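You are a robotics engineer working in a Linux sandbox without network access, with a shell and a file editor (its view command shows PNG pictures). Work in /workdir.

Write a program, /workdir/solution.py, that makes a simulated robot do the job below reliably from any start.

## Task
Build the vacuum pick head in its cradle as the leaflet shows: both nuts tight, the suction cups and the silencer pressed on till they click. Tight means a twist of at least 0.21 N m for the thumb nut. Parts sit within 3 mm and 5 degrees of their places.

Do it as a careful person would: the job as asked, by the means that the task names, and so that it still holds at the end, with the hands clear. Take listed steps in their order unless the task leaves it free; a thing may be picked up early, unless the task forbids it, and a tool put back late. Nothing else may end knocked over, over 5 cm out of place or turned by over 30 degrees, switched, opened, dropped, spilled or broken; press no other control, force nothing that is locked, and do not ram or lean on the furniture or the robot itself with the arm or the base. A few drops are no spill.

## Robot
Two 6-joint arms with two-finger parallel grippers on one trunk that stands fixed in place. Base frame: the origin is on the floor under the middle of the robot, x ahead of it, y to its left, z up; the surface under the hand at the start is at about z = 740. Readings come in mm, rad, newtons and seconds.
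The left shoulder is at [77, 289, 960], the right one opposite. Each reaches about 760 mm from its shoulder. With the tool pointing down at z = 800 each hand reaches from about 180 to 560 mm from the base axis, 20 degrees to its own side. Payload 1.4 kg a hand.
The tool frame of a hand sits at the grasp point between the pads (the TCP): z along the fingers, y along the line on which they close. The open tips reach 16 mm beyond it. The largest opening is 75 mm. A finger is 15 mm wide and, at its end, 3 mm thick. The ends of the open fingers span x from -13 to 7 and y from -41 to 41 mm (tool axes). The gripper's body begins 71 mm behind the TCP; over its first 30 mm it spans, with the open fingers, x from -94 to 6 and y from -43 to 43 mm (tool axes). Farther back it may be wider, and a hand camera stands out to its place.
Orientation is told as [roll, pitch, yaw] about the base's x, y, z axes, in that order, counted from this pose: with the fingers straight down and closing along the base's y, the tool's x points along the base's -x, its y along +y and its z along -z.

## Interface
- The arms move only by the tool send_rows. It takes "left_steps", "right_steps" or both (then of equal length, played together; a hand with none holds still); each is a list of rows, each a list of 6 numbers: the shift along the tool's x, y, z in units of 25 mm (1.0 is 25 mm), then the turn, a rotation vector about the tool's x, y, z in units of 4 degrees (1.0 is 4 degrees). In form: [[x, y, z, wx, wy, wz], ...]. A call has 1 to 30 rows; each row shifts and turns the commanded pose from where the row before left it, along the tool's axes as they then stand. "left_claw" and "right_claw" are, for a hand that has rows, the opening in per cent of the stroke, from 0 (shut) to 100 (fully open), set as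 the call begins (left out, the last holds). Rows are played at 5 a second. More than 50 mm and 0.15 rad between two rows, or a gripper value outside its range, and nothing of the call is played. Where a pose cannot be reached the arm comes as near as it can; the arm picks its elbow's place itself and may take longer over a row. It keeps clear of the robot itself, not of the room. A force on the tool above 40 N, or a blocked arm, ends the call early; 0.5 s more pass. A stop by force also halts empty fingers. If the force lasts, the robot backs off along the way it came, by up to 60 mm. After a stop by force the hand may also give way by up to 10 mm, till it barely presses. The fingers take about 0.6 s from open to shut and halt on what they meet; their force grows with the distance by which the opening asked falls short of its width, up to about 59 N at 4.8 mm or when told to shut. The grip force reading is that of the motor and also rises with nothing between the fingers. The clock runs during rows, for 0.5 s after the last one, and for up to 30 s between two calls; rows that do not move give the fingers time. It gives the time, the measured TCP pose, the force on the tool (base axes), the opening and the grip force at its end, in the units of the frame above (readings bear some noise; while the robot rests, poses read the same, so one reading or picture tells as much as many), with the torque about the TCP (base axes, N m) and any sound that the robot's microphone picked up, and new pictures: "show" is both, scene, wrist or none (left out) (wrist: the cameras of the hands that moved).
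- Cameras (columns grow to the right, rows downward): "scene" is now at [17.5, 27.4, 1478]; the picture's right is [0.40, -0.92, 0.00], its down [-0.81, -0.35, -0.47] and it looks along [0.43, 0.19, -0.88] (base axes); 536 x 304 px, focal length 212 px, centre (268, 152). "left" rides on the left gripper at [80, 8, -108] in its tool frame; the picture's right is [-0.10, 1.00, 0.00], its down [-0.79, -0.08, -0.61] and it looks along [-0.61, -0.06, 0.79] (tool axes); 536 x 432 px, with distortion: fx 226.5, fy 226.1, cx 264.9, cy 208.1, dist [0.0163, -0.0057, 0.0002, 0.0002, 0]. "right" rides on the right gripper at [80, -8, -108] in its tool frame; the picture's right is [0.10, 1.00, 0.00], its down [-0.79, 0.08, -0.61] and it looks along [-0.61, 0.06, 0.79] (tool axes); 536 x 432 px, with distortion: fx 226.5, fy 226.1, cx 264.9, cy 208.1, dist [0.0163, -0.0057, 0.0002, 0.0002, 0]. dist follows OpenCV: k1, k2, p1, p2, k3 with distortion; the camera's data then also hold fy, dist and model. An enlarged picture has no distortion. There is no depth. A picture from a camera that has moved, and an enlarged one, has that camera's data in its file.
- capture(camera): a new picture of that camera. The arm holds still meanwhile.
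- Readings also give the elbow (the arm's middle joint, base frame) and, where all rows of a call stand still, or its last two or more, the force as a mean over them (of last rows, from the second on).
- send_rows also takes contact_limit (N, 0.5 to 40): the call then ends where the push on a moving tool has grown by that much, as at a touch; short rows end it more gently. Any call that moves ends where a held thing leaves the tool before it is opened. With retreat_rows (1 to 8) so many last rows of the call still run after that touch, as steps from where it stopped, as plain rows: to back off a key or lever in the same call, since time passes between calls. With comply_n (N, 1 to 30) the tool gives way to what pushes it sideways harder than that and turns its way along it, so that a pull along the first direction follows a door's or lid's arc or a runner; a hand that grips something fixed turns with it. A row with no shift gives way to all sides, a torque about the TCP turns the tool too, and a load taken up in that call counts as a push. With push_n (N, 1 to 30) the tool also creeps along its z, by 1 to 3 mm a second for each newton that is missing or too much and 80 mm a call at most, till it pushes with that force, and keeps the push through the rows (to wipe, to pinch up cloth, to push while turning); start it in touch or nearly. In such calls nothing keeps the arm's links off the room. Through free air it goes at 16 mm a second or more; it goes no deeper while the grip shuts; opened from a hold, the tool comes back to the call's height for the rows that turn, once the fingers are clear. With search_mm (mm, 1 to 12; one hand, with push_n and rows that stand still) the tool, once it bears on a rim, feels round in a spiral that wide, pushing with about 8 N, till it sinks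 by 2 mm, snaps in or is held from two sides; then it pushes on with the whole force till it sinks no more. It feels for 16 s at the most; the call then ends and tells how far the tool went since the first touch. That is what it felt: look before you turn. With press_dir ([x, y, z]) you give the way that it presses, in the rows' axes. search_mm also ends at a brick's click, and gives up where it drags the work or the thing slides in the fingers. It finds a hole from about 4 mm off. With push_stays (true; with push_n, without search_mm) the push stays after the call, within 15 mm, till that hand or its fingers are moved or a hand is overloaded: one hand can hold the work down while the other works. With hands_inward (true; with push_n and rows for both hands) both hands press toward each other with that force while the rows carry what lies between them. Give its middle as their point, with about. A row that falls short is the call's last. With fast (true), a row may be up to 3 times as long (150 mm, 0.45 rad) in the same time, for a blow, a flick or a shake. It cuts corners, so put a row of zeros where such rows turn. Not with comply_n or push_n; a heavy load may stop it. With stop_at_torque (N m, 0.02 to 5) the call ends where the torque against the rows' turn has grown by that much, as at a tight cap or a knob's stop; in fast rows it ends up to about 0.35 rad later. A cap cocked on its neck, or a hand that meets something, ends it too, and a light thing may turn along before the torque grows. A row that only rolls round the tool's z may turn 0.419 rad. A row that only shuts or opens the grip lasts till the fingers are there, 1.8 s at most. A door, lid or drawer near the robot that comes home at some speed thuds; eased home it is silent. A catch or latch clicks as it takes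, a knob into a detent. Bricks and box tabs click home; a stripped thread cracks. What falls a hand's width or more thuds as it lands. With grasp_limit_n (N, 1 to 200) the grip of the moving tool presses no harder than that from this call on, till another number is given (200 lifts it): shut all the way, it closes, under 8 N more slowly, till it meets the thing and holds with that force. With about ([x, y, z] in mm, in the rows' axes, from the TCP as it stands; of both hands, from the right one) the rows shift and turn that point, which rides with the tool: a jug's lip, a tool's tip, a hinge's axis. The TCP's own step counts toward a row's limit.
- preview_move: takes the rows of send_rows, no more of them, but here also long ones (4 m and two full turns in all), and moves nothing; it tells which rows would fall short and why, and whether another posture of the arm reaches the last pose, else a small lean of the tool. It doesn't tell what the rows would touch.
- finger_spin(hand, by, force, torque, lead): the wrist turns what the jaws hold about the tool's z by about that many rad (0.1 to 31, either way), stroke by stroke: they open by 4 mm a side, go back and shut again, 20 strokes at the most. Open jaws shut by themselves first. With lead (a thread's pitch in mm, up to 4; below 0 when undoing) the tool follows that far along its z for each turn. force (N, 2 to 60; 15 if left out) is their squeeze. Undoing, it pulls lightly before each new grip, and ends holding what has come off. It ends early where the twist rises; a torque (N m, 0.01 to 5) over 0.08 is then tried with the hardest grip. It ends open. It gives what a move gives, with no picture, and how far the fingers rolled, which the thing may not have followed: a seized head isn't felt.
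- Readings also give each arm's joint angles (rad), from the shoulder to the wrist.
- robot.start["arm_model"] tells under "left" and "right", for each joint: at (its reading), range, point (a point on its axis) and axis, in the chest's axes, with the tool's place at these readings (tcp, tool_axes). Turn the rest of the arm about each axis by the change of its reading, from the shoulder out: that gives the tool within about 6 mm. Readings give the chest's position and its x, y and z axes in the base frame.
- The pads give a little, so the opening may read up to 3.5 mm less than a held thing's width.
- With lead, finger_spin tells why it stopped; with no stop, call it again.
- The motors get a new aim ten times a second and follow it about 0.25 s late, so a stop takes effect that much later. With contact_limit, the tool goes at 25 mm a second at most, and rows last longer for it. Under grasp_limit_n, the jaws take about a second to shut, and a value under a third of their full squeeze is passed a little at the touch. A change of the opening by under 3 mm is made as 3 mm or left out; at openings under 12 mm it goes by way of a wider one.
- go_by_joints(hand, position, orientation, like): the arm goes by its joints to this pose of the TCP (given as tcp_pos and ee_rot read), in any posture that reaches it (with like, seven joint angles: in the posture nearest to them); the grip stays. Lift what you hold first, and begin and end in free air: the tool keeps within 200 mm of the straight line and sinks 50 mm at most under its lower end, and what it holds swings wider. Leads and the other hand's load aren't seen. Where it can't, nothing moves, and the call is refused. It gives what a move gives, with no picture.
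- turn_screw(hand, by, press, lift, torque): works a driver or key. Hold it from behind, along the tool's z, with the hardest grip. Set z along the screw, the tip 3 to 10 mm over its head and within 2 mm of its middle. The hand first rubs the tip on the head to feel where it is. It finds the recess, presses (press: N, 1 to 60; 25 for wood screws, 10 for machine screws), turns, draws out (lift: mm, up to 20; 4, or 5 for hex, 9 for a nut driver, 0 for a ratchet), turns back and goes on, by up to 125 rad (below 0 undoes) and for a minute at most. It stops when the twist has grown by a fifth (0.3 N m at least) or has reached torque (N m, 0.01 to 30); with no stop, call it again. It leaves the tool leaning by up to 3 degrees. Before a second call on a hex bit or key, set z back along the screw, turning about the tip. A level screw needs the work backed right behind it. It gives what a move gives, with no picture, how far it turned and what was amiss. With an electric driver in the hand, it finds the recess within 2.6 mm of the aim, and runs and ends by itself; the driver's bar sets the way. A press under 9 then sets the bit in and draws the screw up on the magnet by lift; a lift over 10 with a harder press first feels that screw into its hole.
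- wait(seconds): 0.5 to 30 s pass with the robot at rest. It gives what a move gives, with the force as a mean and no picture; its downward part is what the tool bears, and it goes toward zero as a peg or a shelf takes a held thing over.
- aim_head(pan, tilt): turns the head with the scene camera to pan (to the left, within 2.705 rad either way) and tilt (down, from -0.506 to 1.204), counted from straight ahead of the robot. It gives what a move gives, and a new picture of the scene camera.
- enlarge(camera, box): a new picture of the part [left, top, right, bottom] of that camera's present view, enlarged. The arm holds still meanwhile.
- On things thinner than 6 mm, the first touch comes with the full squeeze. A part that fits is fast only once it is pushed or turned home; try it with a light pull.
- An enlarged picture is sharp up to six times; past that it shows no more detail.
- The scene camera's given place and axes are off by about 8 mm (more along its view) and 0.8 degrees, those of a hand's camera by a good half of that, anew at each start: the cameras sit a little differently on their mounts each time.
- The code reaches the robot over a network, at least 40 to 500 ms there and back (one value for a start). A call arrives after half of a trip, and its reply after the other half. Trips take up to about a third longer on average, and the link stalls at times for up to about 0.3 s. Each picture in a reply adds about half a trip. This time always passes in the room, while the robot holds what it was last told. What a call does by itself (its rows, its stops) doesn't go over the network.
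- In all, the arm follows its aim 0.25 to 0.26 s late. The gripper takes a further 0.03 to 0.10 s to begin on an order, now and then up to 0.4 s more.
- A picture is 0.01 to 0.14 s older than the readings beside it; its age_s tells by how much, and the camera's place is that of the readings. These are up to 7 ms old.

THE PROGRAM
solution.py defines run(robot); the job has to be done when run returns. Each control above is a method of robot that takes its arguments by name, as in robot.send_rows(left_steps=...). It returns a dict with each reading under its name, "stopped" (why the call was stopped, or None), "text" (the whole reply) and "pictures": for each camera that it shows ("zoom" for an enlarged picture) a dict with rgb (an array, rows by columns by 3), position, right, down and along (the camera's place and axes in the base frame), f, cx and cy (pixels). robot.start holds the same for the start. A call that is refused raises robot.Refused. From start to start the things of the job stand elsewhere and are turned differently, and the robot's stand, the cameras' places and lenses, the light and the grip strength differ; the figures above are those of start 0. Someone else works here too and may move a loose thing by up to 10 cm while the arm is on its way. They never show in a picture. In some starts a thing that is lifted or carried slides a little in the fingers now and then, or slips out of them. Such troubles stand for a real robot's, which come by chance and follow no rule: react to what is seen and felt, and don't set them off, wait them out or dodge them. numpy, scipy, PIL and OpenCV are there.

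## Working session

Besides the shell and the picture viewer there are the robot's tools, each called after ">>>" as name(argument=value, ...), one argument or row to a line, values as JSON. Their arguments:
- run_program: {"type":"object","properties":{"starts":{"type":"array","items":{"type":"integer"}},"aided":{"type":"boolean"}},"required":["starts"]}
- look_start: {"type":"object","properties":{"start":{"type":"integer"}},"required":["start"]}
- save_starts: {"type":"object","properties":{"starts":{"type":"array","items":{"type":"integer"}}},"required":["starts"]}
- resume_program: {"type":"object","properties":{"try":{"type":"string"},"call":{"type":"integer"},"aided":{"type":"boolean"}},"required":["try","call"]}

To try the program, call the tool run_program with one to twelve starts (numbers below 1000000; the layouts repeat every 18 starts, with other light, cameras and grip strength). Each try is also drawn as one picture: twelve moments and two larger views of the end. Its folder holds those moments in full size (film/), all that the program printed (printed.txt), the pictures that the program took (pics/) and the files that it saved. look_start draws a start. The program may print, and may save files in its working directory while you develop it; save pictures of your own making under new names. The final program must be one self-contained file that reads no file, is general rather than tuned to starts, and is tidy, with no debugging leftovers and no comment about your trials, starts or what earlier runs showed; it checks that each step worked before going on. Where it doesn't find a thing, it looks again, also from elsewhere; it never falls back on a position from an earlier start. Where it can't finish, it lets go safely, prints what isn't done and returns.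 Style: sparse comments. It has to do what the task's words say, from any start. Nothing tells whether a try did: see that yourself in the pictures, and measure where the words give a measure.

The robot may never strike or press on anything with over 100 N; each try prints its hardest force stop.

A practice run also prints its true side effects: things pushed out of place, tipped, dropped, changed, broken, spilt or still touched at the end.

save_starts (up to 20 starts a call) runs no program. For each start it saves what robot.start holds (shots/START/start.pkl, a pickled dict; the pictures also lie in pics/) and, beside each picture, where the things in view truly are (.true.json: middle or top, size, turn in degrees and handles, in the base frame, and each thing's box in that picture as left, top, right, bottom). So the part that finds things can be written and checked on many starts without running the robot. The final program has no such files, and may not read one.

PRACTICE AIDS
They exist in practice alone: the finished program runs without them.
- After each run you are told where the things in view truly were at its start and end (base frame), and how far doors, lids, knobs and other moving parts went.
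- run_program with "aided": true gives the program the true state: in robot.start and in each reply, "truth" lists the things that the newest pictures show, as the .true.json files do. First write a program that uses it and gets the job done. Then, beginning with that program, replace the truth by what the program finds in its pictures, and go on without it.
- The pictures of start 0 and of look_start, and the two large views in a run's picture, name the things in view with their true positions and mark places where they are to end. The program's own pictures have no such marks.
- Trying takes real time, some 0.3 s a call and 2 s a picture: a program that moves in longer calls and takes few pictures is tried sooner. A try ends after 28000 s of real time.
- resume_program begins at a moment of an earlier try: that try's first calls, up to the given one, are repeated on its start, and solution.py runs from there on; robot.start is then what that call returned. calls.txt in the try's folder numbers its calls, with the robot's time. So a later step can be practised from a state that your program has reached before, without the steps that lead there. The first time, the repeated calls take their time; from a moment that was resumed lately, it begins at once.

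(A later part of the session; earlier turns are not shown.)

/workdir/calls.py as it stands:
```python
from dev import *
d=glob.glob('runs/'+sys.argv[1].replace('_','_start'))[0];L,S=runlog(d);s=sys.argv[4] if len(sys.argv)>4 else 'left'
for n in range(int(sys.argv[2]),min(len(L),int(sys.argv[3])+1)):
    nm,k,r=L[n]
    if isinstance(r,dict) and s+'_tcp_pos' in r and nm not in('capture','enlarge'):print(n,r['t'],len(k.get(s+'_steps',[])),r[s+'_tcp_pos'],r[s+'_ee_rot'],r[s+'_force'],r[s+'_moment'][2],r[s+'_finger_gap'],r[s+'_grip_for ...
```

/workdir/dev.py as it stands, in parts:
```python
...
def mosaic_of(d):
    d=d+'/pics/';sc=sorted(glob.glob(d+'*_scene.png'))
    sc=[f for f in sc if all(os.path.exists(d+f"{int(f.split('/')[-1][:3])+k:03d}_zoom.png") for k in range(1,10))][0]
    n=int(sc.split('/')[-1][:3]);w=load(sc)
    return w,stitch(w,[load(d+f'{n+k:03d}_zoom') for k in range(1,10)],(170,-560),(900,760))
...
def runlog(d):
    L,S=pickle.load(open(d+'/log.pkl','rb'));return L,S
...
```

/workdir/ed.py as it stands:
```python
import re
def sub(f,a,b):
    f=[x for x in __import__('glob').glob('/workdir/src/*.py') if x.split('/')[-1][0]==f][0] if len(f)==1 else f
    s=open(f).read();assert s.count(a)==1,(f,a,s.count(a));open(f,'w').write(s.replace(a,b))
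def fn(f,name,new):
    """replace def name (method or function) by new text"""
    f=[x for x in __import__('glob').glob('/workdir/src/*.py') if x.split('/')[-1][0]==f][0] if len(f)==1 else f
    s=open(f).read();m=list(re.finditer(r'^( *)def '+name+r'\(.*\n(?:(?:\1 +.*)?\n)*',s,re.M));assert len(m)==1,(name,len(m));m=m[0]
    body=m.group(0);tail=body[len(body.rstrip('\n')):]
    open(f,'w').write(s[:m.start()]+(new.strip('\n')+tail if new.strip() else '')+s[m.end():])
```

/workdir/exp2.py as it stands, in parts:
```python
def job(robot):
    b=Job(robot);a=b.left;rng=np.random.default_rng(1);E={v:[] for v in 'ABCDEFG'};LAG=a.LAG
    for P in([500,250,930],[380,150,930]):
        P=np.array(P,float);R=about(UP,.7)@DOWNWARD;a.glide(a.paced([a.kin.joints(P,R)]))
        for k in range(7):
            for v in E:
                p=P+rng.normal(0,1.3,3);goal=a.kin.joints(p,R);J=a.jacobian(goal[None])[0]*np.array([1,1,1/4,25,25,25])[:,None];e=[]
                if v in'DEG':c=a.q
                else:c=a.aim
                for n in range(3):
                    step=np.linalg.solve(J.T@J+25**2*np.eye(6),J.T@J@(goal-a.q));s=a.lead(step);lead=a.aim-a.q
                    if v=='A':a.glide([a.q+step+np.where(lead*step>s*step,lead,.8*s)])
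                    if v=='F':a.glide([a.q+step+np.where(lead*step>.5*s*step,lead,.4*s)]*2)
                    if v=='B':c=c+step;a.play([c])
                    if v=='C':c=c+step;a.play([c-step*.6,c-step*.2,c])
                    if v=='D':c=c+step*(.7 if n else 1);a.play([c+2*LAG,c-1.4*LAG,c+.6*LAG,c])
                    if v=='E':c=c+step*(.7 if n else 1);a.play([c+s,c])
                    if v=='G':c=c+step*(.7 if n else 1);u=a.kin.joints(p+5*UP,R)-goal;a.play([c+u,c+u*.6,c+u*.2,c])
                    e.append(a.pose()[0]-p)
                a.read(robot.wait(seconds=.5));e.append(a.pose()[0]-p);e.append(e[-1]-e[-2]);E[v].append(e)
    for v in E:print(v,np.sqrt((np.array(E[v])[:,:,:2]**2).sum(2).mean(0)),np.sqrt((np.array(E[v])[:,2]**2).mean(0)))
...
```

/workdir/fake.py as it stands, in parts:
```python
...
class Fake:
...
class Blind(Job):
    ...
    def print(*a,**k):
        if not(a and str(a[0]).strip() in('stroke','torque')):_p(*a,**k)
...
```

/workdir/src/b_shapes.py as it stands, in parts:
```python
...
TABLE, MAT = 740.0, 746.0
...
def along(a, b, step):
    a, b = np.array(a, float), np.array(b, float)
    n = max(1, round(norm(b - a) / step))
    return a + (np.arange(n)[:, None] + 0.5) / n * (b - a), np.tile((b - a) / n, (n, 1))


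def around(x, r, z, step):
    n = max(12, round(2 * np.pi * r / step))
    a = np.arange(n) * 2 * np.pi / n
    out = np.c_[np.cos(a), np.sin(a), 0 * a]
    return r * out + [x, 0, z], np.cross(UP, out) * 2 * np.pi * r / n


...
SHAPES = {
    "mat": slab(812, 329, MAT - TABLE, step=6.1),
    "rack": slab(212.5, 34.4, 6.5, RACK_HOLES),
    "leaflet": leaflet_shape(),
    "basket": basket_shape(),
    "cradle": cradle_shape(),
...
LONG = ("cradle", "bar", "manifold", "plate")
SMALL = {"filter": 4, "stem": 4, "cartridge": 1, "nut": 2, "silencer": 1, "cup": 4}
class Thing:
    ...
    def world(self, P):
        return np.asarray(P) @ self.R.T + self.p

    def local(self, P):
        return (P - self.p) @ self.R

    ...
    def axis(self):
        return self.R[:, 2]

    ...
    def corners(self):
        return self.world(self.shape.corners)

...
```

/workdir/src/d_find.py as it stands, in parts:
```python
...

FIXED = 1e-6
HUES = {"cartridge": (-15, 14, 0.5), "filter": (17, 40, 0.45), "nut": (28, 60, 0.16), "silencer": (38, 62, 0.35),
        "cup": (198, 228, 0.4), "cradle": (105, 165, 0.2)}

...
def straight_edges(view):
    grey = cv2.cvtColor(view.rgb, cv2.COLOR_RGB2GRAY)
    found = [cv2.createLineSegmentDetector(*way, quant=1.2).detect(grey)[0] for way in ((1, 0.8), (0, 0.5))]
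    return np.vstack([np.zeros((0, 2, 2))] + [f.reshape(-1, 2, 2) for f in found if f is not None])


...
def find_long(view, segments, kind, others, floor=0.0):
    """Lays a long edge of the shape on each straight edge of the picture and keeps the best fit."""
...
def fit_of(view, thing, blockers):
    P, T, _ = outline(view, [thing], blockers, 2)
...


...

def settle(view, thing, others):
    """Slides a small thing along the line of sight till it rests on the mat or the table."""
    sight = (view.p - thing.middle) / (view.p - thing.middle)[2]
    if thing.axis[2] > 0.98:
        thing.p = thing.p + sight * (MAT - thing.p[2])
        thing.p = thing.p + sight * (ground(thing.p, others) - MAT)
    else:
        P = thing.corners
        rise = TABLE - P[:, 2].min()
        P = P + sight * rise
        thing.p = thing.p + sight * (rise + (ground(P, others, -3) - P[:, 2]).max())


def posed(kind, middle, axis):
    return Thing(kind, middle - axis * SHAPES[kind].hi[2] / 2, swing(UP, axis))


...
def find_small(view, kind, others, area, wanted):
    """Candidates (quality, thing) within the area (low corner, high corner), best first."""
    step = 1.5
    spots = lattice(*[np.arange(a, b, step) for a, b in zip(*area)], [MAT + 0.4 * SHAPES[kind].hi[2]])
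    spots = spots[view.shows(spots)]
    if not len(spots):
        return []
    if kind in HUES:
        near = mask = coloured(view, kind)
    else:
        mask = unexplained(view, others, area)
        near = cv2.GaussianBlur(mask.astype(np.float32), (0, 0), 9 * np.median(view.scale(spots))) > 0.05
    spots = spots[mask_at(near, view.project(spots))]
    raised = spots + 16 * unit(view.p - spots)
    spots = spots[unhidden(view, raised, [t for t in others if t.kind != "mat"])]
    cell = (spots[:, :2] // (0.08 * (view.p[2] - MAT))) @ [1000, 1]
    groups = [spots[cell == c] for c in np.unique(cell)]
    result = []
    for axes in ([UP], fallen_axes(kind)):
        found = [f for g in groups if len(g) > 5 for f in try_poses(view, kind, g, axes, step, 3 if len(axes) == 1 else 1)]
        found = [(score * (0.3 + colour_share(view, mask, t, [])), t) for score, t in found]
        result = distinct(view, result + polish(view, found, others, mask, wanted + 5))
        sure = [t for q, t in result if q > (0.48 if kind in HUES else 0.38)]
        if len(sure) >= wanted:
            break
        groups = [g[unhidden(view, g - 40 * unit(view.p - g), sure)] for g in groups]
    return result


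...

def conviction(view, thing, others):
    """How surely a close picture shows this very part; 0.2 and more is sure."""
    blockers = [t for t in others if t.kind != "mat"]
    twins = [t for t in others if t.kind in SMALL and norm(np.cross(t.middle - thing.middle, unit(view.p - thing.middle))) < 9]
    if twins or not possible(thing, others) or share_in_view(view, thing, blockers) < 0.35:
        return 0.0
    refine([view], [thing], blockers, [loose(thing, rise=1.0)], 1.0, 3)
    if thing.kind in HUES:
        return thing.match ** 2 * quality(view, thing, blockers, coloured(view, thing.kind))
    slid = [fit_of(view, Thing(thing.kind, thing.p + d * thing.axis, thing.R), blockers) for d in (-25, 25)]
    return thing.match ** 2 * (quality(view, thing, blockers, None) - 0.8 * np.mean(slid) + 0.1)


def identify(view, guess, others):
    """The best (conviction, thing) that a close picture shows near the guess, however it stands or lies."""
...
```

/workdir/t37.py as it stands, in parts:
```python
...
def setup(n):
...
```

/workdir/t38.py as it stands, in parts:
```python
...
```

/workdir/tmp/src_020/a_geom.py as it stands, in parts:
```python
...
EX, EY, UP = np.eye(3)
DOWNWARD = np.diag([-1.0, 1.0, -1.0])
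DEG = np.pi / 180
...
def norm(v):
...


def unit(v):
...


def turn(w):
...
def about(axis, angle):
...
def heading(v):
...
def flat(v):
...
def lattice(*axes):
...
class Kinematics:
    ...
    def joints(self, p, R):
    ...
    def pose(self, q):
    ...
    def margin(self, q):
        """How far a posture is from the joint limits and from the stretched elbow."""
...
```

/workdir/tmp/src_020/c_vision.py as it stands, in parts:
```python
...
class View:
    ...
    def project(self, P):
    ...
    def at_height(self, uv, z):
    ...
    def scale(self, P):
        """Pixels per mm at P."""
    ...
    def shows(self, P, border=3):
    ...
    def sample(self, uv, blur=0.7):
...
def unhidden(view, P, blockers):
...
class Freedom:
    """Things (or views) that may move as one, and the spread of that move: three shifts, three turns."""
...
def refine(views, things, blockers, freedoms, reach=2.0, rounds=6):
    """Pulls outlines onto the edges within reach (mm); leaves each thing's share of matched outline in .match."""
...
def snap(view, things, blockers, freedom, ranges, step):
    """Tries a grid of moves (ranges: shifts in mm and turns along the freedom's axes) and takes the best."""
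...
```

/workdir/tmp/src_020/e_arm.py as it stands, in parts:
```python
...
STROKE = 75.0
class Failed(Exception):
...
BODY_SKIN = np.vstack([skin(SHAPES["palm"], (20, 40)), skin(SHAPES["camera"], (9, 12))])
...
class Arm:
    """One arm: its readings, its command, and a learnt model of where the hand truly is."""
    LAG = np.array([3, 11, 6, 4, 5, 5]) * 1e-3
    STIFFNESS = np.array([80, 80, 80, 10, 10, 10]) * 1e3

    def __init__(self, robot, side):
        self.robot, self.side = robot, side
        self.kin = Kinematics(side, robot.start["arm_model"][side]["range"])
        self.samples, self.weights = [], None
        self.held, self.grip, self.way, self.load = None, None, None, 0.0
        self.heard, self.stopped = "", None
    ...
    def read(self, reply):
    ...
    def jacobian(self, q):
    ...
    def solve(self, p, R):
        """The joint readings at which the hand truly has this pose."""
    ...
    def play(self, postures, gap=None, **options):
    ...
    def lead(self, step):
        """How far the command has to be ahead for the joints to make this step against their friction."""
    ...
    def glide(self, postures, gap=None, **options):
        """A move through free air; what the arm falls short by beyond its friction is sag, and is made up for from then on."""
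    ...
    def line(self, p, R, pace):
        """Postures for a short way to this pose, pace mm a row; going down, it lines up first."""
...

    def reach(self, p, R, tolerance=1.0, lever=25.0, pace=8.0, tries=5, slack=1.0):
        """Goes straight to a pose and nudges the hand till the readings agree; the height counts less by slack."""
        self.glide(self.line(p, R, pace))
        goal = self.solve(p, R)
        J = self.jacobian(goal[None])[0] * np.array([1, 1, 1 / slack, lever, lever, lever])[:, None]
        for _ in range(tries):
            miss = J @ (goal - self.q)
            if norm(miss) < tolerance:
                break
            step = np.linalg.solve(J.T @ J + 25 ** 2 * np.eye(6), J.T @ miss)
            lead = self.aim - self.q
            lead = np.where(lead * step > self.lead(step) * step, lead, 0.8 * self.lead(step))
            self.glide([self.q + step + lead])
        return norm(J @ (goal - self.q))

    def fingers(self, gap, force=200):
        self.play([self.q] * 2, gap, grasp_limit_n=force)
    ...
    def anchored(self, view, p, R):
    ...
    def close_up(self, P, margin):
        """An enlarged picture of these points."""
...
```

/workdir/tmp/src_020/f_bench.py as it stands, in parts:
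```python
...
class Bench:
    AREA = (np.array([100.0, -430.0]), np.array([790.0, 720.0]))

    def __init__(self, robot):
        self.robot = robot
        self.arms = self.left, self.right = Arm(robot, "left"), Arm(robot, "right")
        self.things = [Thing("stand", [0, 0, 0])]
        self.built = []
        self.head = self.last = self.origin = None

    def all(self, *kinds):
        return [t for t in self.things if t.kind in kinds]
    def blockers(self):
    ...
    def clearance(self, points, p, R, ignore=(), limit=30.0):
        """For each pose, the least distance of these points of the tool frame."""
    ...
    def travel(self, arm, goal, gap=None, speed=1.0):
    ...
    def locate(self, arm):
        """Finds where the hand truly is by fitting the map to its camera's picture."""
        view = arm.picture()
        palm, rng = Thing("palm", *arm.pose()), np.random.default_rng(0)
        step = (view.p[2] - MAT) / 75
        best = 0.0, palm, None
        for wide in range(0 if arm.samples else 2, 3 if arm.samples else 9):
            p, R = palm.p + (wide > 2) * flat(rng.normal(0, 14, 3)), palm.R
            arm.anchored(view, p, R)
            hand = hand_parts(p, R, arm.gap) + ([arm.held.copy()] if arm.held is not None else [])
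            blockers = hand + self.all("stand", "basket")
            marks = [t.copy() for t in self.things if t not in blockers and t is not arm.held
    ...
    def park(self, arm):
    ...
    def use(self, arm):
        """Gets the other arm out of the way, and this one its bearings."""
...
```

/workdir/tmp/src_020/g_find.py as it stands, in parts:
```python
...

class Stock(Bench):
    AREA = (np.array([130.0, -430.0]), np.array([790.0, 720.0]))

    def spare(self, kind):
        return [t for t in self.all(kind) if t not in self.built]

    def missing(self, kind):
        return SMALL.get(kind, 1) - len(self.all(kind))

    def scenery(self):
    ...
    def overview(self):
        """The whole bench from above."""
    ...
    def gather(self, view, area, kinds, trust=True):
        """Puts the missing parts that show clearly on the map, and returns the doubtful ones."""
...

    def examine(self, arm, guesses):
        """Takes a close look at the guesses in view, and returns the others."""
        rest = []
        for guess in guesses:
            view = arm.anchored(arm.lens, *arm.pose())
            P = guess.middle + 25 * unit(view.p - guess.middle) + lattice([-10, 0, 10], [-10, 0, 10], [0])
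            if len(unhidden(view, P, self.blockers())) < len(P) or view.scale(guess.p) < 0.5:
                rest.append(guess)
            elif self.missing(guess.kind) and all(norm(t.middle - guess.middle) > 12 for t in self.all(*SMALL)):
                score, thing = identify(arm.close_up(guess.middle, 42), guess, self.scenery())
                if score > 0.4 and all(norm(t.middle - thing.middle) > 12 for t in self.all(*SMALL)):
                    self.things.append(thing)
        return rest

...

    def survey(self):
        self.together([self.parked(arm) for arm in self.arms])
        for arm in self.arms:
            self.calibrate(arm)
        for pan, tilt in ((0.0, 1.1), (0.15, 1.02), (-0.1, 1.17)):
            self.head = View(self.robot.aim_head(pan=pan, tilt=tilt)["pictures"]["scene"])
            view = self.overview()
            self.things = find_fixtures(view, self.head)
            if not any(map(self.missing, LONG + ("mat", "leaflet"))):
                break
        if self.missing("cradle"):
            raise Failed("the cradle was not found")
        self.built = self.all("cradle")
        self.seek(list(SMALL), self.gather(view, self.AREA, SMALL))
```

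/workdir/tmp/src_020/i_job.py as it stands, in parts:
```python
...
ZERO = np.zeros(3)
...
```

View /workdir/tmp/a.png

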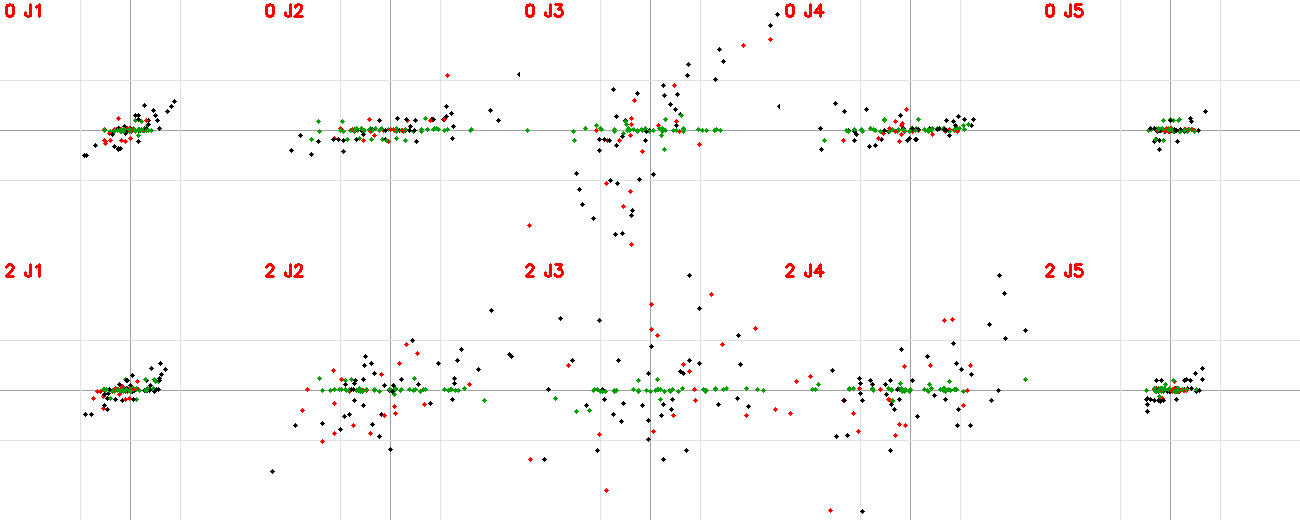

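```bash
cd /workdir && export OMP_NUM_THREADS=1 && cat >> t38.py <<'E'
np.set_printoptions(precision=0)
for i in range(28,52):print(n[i],(c[i]-qa[0])[1:4],(qa[i]-qa[0])[1:4],(q[i]-qa[i])[1:4],(c[i]-qa[i])[1:4],L[i+2][2]['left_tcp_pos'],L[i+2][2]['left_force'])
E
python t38.py | tail -24
```

```text
1 [-16.  22.  10.] [-2. 22. 16.] [-0.  0. -1.] [-14.   0.  -6.] [501.9, 251.8, 931.1] [-1.0, -0.4, -1.7]
1 [-16.  32.  25.] [-10.  38.   9.] [-1.  1. -0.] [-6. -6. 16.] [500.3, 251.2, 930.8] [5.9, -0.4, 0.6]
1 [-18.  38.  27.] [-10.  41.  19.] [ 1. -2.  2.] [-8. -3.  8.] [497.4, 251.7, 930.6] [3.0, -1.4, 0.6]
0 [-18.  38.  27.] [-10.  41.  19.] [-0. -1.  1.] [-8. -3.  8.] [497.3, 251.7, 930.6] [3.4, -1.5, 0.1]
1 [-17.  41.  27.] [-7. 35. 28.] [ 1. -2.  2.] [-10.   6.  -1.] [496.2, 250.0, 930.9] [0.8, 0.0, 0.3]
1 [-17.  43.  24.] [-10.  41.  25.] [-0. -1.  1.] [-7.  2. -1.] [495.6, 248.6, 930.8] [2.8, -0.9, 0.8]
1 [-15.  44.  19.] [-9. 38. 26.] [ 2. -3.  3.] [-6.  6. -7.] [495.9, 248.2, 930.9] [3.2, 0.4, 0.1]
0 [-15.  44.  19.] [-9. 38. 26.] [ 1. -2.  2.] [-6.  6. -7.] [495.8, 248.1, 931.0] [2.4, 0.0, 0.2]
3 [-12.  38.   9.] [-14.  55.   2.] [ 0.  1. -0.] [  2. -17.   7.] [498.6, 248.3, 928.2] [-10.4, 0.0, -3.6]
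3 [-15.  35.  10.] [-5. 26. 16.] [-2.  3. -1.] [-10.   9.  -6.] [500.7, 249.0, 931.7] [-3.9, 0.5, -1.4]
3 [-13.  38.  12.] [-14.  45.   7.] [-0. -2.  1.] [ 1. -7.  5.] [499.9, 249.5, 931.4] [-0.4, -0.5, -0.5]
0 [-13.  38.  12.] [-14.  45.   7.] [-0. -2.  1.] [ 1. -7.  5.] [499.9, 249.5, 931.4] [-1.2, -0.1, -0.1]
4 [-9. 35.  8.] [-7. 41.  5.] [ 2. -2.  2.] [-2. -6.  3.] [500.6, 248.9, 928.3] [4.7, 0.3, 1.4]
4 [-9. 31.  6.] [-5. 40.  2.] [ 1. -3.  2.] [-4. -9.  4.] [501.6, 247.9, 928.2] [-8.6, 0.6, -3.3]
4 [-9. 28.  5.] [-12.  47.  -3.] [-0. -1. -1.] [  3. -19.   8.] [502.1, 248.9, 929.4] [1.1, -0.2, -0.3]
0 [-9. 28.  5.] [-12.  45.  -3.] [-0.  1. -1.] [  3. -17.   8.] [502.1, 248.9, 929.4] [0.8, -1.3, 0.0]
2 [-15.  40.   6.] [-16.  54.  -5.] [-2.  4. -3.] [  1. -14.  11.] [500.9, 250.1, 929.2] [2.5, -0.4, 1.1]
2 [-15.  36.   5.] [-16.  52.  -7.] [ 1. -3.  3.] [  1. -16.  12.] [501.7, 250.2, 929.9] [-0.1, -1.0, -0.3]
2 [-14.  34.   6.] [-12.  43.  -1.] [ 1. -2.  1.] [-2. -9.  7.] [502.2, 250.5, 930.1] [0.3, -0.9, -0.9]
0 [-14.  34.   6.] [-12.  43.  -1.] [ 1. -2.  1.] [-2. -9.  7.] [502.2, 250.6, 930.1] [0.9, 0.1, -0.5]
2 [-17.  45.  17.] [-16.  48.   5.] [-0.  4. -2.] [-1. -3. 12.] [499.3, 248.7, 930.0] [1.3, 0.3, 0.9]
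2 [-14.  44.  18.] [-12.  43.   9.] [-1.  3. -1.] [-2.  1.  9.] [499.0, 248.6, 930.2] [-0.2, -0.1, 0.6]
2 [-13.  41.  15.] [-10.  38.  12.] [0. 2. 0.] [-3.  3.  3.] [499.2, 248.3, 930.4] [-0.2, 1.0, -0.2]
0 [-13.  41.  15.] [-10.  38.  12.] [0. 2. 0.] [-3.  3.  3.] [499.2, 248.3, 930.4] [-0.4, 0.5, -0.7]
```

```bash
cd /workdir && export OMP_NUM_THREADS=1 && cat > t39.py <<'E'
from fake import *
np.set_printoptions(precision=1)
for s in(0,2):
    L,_=runlog(f'runs/021_start{s}');a=Arm(Fake(s),'left');kin=a.kin;p,R=a.command;D=[]
    for nm,k,r in L[1:]:
        rows=np.array(k.get('left_steps',[]))
        for x in rows:p,R=p+R@x[:3]*25,R@turn(x[3:]*4*DEG)
        q=np.array(r['left_joint angles'])[kin.JOINTS];J=a.jacobian(q[None])[0];t=q-J.T@np.r_[r['left_force'],np.array(r['left_moment'])*1e3]/a.STIFFNESS
        D.append(np.r_[len(rows),(t-kin.joints(p,R))*1e3,kin.pose(t)[0]-p,R@rows[-1,:3]*25 if len(rows) else ZERO])
    D=np.array(D)
    for X in(D[1:196],D[199:]):
        print(s,'mean',X[:,1:10].mean(0),'sd',X[:,1:10].std(0),'wait diff sd',np.diff(X,axis=0)[X[1:,0]==0,1:10].std(0))
    if s==2:
        for d in D[29:53]:print(d[0],d[2:5],d[7:10],d[10:])
E
python t39.py
```

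```text
0 mean [ -1.2  -4.5   6.4 -25.1  -2.2   1.1   5.2  -0.    2.6] sd [  3.9  13.7  19.3 123.   10.8  16.5  33.4   3.3   7.1] wait diff sd [ 4.5  6.7 10.9 81.2 12.9 11.4 21.8  4.1  4.9]
0 mean [-2.9 -4.4 10.3 12.5 -1.6 -6.8 -5.2  2.8  0.2] sd [ 2.9  8.6  9.2 59.5  9.  10.4 16.3  6.   3.7] wait diff sd [ 2.9  3.1  6.  33.7 10.5  7.   9.5  3.9  1.6]
2 mean [-0.2  4.1  1.6 19.9  0.7 -3.7 -5.2  0.6 -0.2] sd [ 3.8 10.3 16.9 81.7 10.1 11.3 22.2  3.   4.6] wait diff sd [ 3.7  7.1 10.8 83.4  8.2 11.6 22.4  2.6  4.5]
2 mean [ 0.6 -0.1  2.4  8.5 -0.3 -2.2 -2.7  0.7  0.2] sd [ 3.3  7.6  8.7 46.1 11.2  8.4 12.6  5.4  3.1] wait diff sd [ 3.2  3.6  6.  30.1 12.9  6.9  8.3  4.8  2. ]
1.0 [  4.9  -7.3 -12.2] [ 4.1 -0.9 -0.7] [4.8 4.5 4.7]
1.0 [ 11.3  22.  122.5] [-34.2   0.6  -2.7] [-5.8 -1.7 -1.4]
1.0 [11.9 12.5 63.8] [-18.1   6.1  -5.2] [-1.7  1.  -0.6]
0.0 [ 9.8 12.6 78.3] [-21.4   6.6  -3.6] [0. 0. 0.]
1.0 [12.7 -2.6 22.2] [-5.2  1.5 -4. ] [-0.9 -4.1 -0.6]
1.0 [11.2  6.7 61.7] [-16.2   7.5  -3.8] [ 0.2 -2.4 -0.9]
1.0 [ 7.2  1.5 75.3] [-18.7   0.4   0.3] [ 0.8 -1.  -0.8]
0.0 [ 8.5  0.8 64.4] [-15.9   2.1  -0.9] [0. 0. 0.]
3.0 [ -24.4  -18.5 -242.4] [63.7 -1.  17. ] [ 0.7  0.4 -0.1]
3.0 [  1.4 -22.4 -82.8] [24.3 -4.2  3.6] [0.2 0.4 0.4]
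3.0 [-3.1  4.8 -9.9] [ 1.5  0.7 -0.2] [-0.2  0.3 -0.3]
0.0 [ -1.8   3.4 -34.8] [ 7.8 -1.  -1. ] [0. 0. 0.]
4.0 [10.9 20.6 99.9] [-29.   -0.6  -4. ] [1.4 0.3 3.6]
4.0 [ -16.5  -20.9 -196.9] [52.5 -5.7 13.2] [1.4 0.3 3.6]
4.0 [-4.4 20.4 16.4] [-7.8  0.5 -2.1] [1.4 0.3 3.6]
0.0 [-2.5 18.9 12.5] [-6.2  6.4 -3.2] [0. 0. 0.]
2.0 [ 6.1 23.3 50. ] [-17.1   1.   -5.6] [-0.4 -1.8 -2.8]
2.0 [ -3.2  14.4 -14.9] [ 1.   3.  -2.6] [-1.7 -1.1 -0.9]
2.0 [-2.7  7.7  3.1] [-2.2  1.7 -0.7] [-0.9 -1.   0.5]
0.0 [ 0.1 10.5 18.4] [-6.9 -2.9 -1.6] [0. 0. 0.]
2.0 [ 7.   8.8 19.9] [-6.8 -0.7 -4. ] [0. 0. 0.]
2.0 [  5.2   0.  -14.4] [ 3.5  2.5 -2.8] [0. 0. 0.]
2.0 [ 2.3 -3.9 -7.5] [ 2.4 -3.8  0.3] [0. 0. 0.]
0.0 [ -0.4  -5.7 -10.1] [ 3.6 -1.5  1.5] [0. 0. 0.]
```

```bash
cd /workdir && export OMP_NUM_THREADS=1 && python calls.py 020_0 430 438
python - <<'E'
from ed import *
fn('e','reach','''
    def reach(self, p, R, tolerance=1.0, lever=25.0, pace=8.0, tries=5, slack=1.0):
        """Goes straight to a pose and nudges the hand till the readings agree; the height counts less by slack."""
        goal = self.solve(p, R)
        J = self.jacobian(goal[None])[0] * np.array([1, 1, 1 / slack, lever, lever, lever])[:, None]
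        if norm(J @ (goal - self.q)) > 3 or norm(self.pose()[0] - p) > 5:
            self.glide(self.line(p, R, pace))
        aim = self.q
        for n in range(tries):
            miss = J @ (goal - self.q)
            if norm(miss) < tolerance:
                break
            step = np.linalg.solve(J.T @ J + 25 ** 2 * np.eye(6), J.T @ miss)
            aim = aim + step * (0.7 if n else 1)
            self.play([aim + self.lead(step), aim])
''')
sub('e','LAG = np.array([3, 11, 6, 4, 5, 5])','LAG = np.array([2.5, 11, 6, 6, 3.5, 4])')
fn('d','ground','''
def ground(P, others, margin=1.5, kinds=("mat",)):
    """The height of the surface under these points."""
    z = np.full(np.shape(P)[:-1], TABLE)
    for t in others:
        if t.kind in kinds:
            top = t.p[2] + t.shape.solids[0][:, 2].max()
            over = (np.abs(t.local(P)) < t.shape.solids[0].max(0) + margin)[..., :2].all(-1)
            z = np.where(over & ((P[..., 2] > top) | (t.kind == "mat")), np.maximum(z, top), z)
    return z
''')
fn('d','settle','''
def settle(view, thing, others):
    """Slides a small thing along the line of sight till it rests on something."""
    sight = (view.p - thing.middle) / (view.p - thing.middle)[2]
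    shelf = ground(thing.middle, others, 0, SHELVES[thing.upright and thing.height > 40:])
    if shelf > MAT + 1:
        thing.p = thing.p + sight * (shelf - thing.corners[:, 2].min())
    elif thing.axis[2] > 0.98:
        thing.p = thing.p + sight * (MAT - thing.p[2])
        thing.p = thing.p + sight * (ground(thing.p, others) - MAT)
    else:
        P = thing.corners
        rise = TABLE - P[:, 2].min()
        P = P + sight * rise
        thing.p = thing.p + sight * (rise + (ground(P, others, -3) - P[:, 2]).max())
'''.replace('SHELVES[thing.upright and thing.height > 40:]','LONG if thing.upright and thing.height > 40 else SHELVES'))
sub('d','FIXED = 1e-6\n','FIXED = 1e-6\nSHELVES = LONG + ("rack",)\n')
sub('d','''    spots = lattice(*[np.arange(a, b, step) for a, b in zip(*area)], [MAT + 0.4 * SHAPES[kind].hi[2]])
''','''    spots = lattice(*[np.arange(a, b, step) for a, b in zip(*area)], [MAT + 100])
    spots[:, 2] = np.maximum(ground(spots, others, 0, LONG), MAT) + 0.4 * SHAPES[kind].hi[2]
''')
sub('d','''    if thing.kind in HUES:
        return thing.match''','''    if thing.kind == "silencer" and not bore_agrees(view, thing):
        return 0.0
    if thing.kind in HUES:
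        return thing.match''')
sub('d','def conviction(','''def bore_agrees(view, thing):
    """Whether the end that faces the camera has a dark middle just if it is the bored one."""
    z = thing.height * (thing.local(view.p)[2] > 0)
    middle, ring = (np.median(view.sample(view.project(thing.world(around(0, r, z, 2)[0])))[:, 0]) for r in (1.5, 5.3))
    return (middle < 0.75 * ring) == (z == 0)


def conviction(''')
sub('d','0.2 and more is sure','0.22 and more is sure')
sub('f','''    AREA = (np.array([100.0, -430.0]), np.array([790.0, 720.0]))

''','')
s=open('src/g_find.py').read()
a=s.index('    def examine(');b=s.index('    def survey(')
s=s[:a]+'''    def examine(self, arm, guesses, done):
        """Takes a close look at the guesses in view, and returns the others."""
        rest = []
        for guess in guesses:
            view = arm.anchored(arm.lens, *arm.pose())
            sight = unit(view.p - guess.middle)
            P = guess.middle + 25 * sight + lattice([-12, 0, 12], [-12, 0, 12], [0])
            known = [t for t in done if t.kind == guess.kind] + self.all(*SMALL)
            if len(unhidden(view, P, self.blockers())) < 8 or view.scale(guess.p) < 0.6:
                rest.append(guess)
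            elif self.missing(guess.kind) and all(norm(np.cross(t.middle - guess.middle, sight)) > 11 for t in known):
                done.append(guess)
                score, thing = identify(arm.close_up(guess.middle, 42), guess, self.scenery())
                self.things += [thing] * bool(score > 0.22)
        return rest

    def lookouts(self, P):
        """Postures (arm, joints) from which a hand's camera overlooks the bench, and which of the points each one shows."""
        x, y, yaw, pitch = lattice(range(250, 560, 60), range(-330, 600, 75), np.arange(-2, 3) * 0.8, [0, 0.25, 0.5]).T
        p, postures, shown = np.c_[x, y, 0 * x + 905], [], []
        for arm in self.arms:
            R = about(UP, heading(p - arm.kin.base) + yaw) @ about(EY, -pitch) @ DOWNWARD
            q = arm.kin.joints(p, R)
            i = np.flatnonzero((arm.kin.margin(q) > 0.22) & (np.abs(q[:, 0] - 0.25) < 0.8))
            for k in i[self.clearance(BODY_SKIN, p[i], R[i]) > 25]:
                view = arm.anchored(arm.lens, p[k], R[k])
                clear = np.isin(np.arange(len(P)), unhidden(view, P, self.all("stand", "basket", "cradle", "manifold")))
                postures.append((arm, q[k]))
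                shown.append(clear & view.shows(P, 25) & (view.project(P)[:, 1] < 170) & (norm(P - view.p) < 370))
        return postures, np.array(shown)

    def scan(self, arm, q, wanted, guesses):
        self.use(arm)
        self.travel(arm, arm.solve(*arm.kin.pose(q)), STROKE)
        self.locate(arm)
        done = []
        guesses = self.examine(arm, guesses, done)
        for left in (148, 0, 296):
            if wanted():
                view = arm.view(self.robot.enlarge(camera=arm.side, box=[left, 0, left + 240, 194])["pictures"]["zoom"])
                P = view.at_height(lattice(*zip((0, 0), view.size)), MAT)[:, :2].clip(*self.AREA)
                self.examine(arm, self.gather(view, (P.min(0), P.max(0)), wanted(), False)[:4], done)
        return guesses

    def seek(self, wanted, guesses, near=None, looks=14):
        """Scans the likeliest parts of the bench with the hands' cameras, as long as any kind of part is wanted."""
        if not wanted():
            return
        P = lattice(*[np.arange(a, b, 20) for a, b in zip(*self.AREA)], [MAT + 15])
        odds = np.where(ground(P, self.things, 55) > TABLE, 1, 0.15) * np.where(P[:, 1] < self.built[0].p[1], 1, 0.4)
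        odds[unhidden(self.head, P - 12 * EX, self.all("stand"))] /= 4
        for weight, p in [(15 * 0.7 ** k, t.middle) for k, t in enumerate(guesses)] + [(10, near)] * (near is not None):
            odds += weight * np.exp(-(norm(flat(P - p)) / 30) ** 2)
        postures, shown = self.lookouts(P)
        fresh = self.chance.uniform(0.85, 1, len(postures))
        for _ in range(looks):
            k = (shown @ odds * fresh).argmax()
            try:
                guesses = self.scan(*postures[k], wanted, guesses)
                odds[shown[k]] = np.minimum(odds[shown[k]] * 0.1, 0.6)
            except Failed as trouble:
                print(trouble)
            fresh *= [0.3 if norm(q - postures[k][1]) < 0.6 and arm is postures[k][0] else 1 for arm, q in postures]
            if not wanted():
                break

    def search(self, kind, near=None):
        """Finds a part anew: from above first, then with the hands' cameras."""
        for arm in self.arms:
            self.park(arm)
        view, count = self.overview(), self.missing(kind)
        self.follow_cradle(view)
        if kind in SMALL:
            self.seek(lambda: [kind] * (self.missing(kind) == count), self.gather(view, self.AREA, [kind], False), near)
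        for pan, tilt in HEAD_POSES[1:] if kind in LONG else ():
            thing = find_long(view, straight_edges(view), kind, self.things)
            if thing is not None:
                self.things.append(thing)
                break
            view = self.turn_head(pan, tilt)
        if not self.spare(kind):
            raise Failed(f"no {kind} was found")

    def turn_head(self, pan, tilt):
        """Looks from elsewhere, and ties the new view to the map."""
        self.head = View(self.robot.aim_head(pan=pan, tilt=tilt)["pictures"]["scene"])
        view, marks = self.overview(), self.all("mat", "rack", *LONG)
        if marks:
            free = Freedom([view, self.head], marks[0].p, [20, 20, 20, 0.02, 0.02, 0.02])
            snap(view, marks, self.all("stand"), free, [36, 36, 0, 0, 0, 0.03], 4)
            refine([view], marks, self.all("stand"), [free], 8, 8)
        return view

    def follow_cradle(self, view):
        """Finds the cradle again if it has been moved, and takes what is built along."""
        cradle = self.built[0]
        if fit_of(view, cradle, self.built) < 0.3:
            found = find_long(view, straight_edges(view), "cradle", [t for t in self.things if t not in self.built])
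            if found is not None:
                way = found.R[:, 0] * np.sign(found.R[:, 0] @ cradle.R[:, 0])
                move = (view.at_height(view.project(found.p), cradle.p[2]) - cradle.p,
                        about(UP, heading(way) - heading(cradle.R[:, 0])), cradle.p)
                for thing in self.built:
                    thing.move(*move)

'''+s[b:]
open('src/g_find.py','w').write(s)
sub('g','class Stock(','HEAD_POSES = (0.0, 1.1), (0.15, 1.02), (-0.1, 1.17), (0.05, 1.1)\n\n\nclass Stock(')
sub('g','''        for pan, tilt in ((0.0, 1.1), (0.15, 1.02), (-0.1, 1.17)):
            self.head = View(self.robot.aim_head(pan=pan, tilt=tilt)["pictures"]["scene"])
            view = self.overview()
''','''        for pan, tilt in HEAD_POSES:
            view = self.turn_head(pan, tilt)
''')
sub('g','self.seek(list(SMALL), self.gather(view, self.AREA, SMALL))','self.seek(lambda: list(filter(self.missing, SMALL)), self.gather(view, self.AREA, SMALL), looks=6)')
sub('f','        self.head = self.last = self.origin = None\n','        self.head = self.last = self.origin = None\n        self.chance = np.random.default_rng(0)\n')
sub('f','''palm, rng = Thing("palm", *arm.pose()), np.random.default_rng(0)''','''palm = Thing("palm", *arm.pose())''')
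sub('f','rng.normal','self.chance.normal')
E
cat > t40.py <<'E'
from t37 import *
for n in(15,5):
    b=setup(n);b.head=mosaic_of(f'runs/020_start{n}')[0];t0=time.time()
    def scan(a,q,w,g):p,R=a.kin.pose(q);v=a.anchored(a.lens,p,R);print(a.side,p[:2],q[[0,5]].round(1),round(np.arccos(-R[2,2]),2),v.at_height(lattice([25,511],[25,170]),MAT)[:,:2].round().tolist());return g
    b.scan=scan;b.seek(lambda:['nut'],[],looks=6);print(time.time()-t0)
E
python t40.py
```

```text
430 600.7 1 [392.7, 18.5, 783.2] [0.002, -0.042, -0.66] [-2.4, 2.1, 1.1] -0.03 43.7 0.1  
431 602.1 3 [394.9, 16.7, 772.7] [0.002, -0.052, -0.651] [-0.8, -0.2, 1.2] -0.06 43.7 0.0  
432 603.0 1 [392.5, 18.3, 768.8] [0.002, -0.044, -0.653] [1.4, -2.6, 1.3] -0.01 43.7 0.0  
433 604.0 1 [393.3, 18.7, 769.7] [0.004, -0.044, -0.658] [5.8, -5.8, -1.3] 0.0 43.7 0.1  
434 605.2 2 [392.5, 18.4, 769.2] [0.002, -0.042, -0.66] [0.4, -0.8, -0.1] -0.03 28.5 59.2  
435 606.6 5 [392.0, 19.6, 798.4] [0.0, -0.037, -0.656] [-0.6, 0.9, -2.8] 0.0 0.0 28.4  stopped in row 5 (left hand): the held thing left the tool; the comman
436 607.8 2 [394.2, 18.5, 796.9] [0.002, -0.047, -0.658] [1.5, -2.5, -0.7] 0.01 0.0 28.5  
437 609.0 2 [395.4, 17.9, 796.0] [0.005, -0.054, -0.661] [0.0, -0.1, -1.0] 0.02 11.0 0.0  
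438 611.0 6 [397.3, 17.9, 832.5] [0.005, -0.066, -0.661] [-0.5, -0.5, -2.7] 0.01 11.0 0.0  
left [250. -30.] [ 0.9 -1.7] 0.5 [[188.0, 144.0], [-66.0, 236.0], [341.0, -234.0], [213.0, -561.0]]
right [ 310. -180.] [0.6 1.8] 0.5 [[119.0, -281.0], [27.0, -614.0], [469.0, -77.0], [730.0, -157.0]]
left [310.  45.] [0.9 1.7] 0.5 [[422.0, -102.0], [692.0, -111.0], [161.0, 211.0], [183.0, 562.0]]
left [250. 345.] [-0.1  0.9] 0.5 [[392.0, 227.0], [657.0, 279.0], [68.0, 473.0], [9.0, 819.0]]
right [ 310. -180.] [ 0.3 -1.8] 0.5 [[495.0, -68.0], [567.0, 269.0], [157.0, -292.0], [-108.0, -228.0]]
left [310. 420.] [-0.4 -1.6] 0.25 [[108.0, 401.0], [36.0, 207.0], [504.0, 532.0], [702.0, 415.0]]
1.261970043182373
left [430. -30.] [0.7 0. ] 0.5 [[287.0, -147.0], [288.0, -416.0], [590.0, 125.0], [941.0, 117.0]]
left [370. 195.] [ 0.2 -0.8] 0.5 [[193.0, 143.0], [90.0, -106.0], [578.0, 276.0], [898.0, 132.0]]
right [ 550. -105.] [0.4 0.8] 0.5 [[475.0, -308.0], [628.0, -615.0], [600.0, 78.0], [848.0, 193.0]]
left [490. 270.] [0.1 0.8] 0.5 [[590.0, 115.0], [858.0, 86.0], [353.0, 446.0], [401.0, 794.0]]
right [ 310. -180.] [ 0.3 -1.8] 0.5 [[495.0, -68.0], [567.0, 268.0], [157.0, -292.0], [-109.0, -228.0]]
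left [430. 495.] [-0.4  1.7] 0.5 [[603.0, 560.0], [689.0, 815.0], [229.0, 399.0], [-101.0, 521.0]]
1.3015730381011963
```

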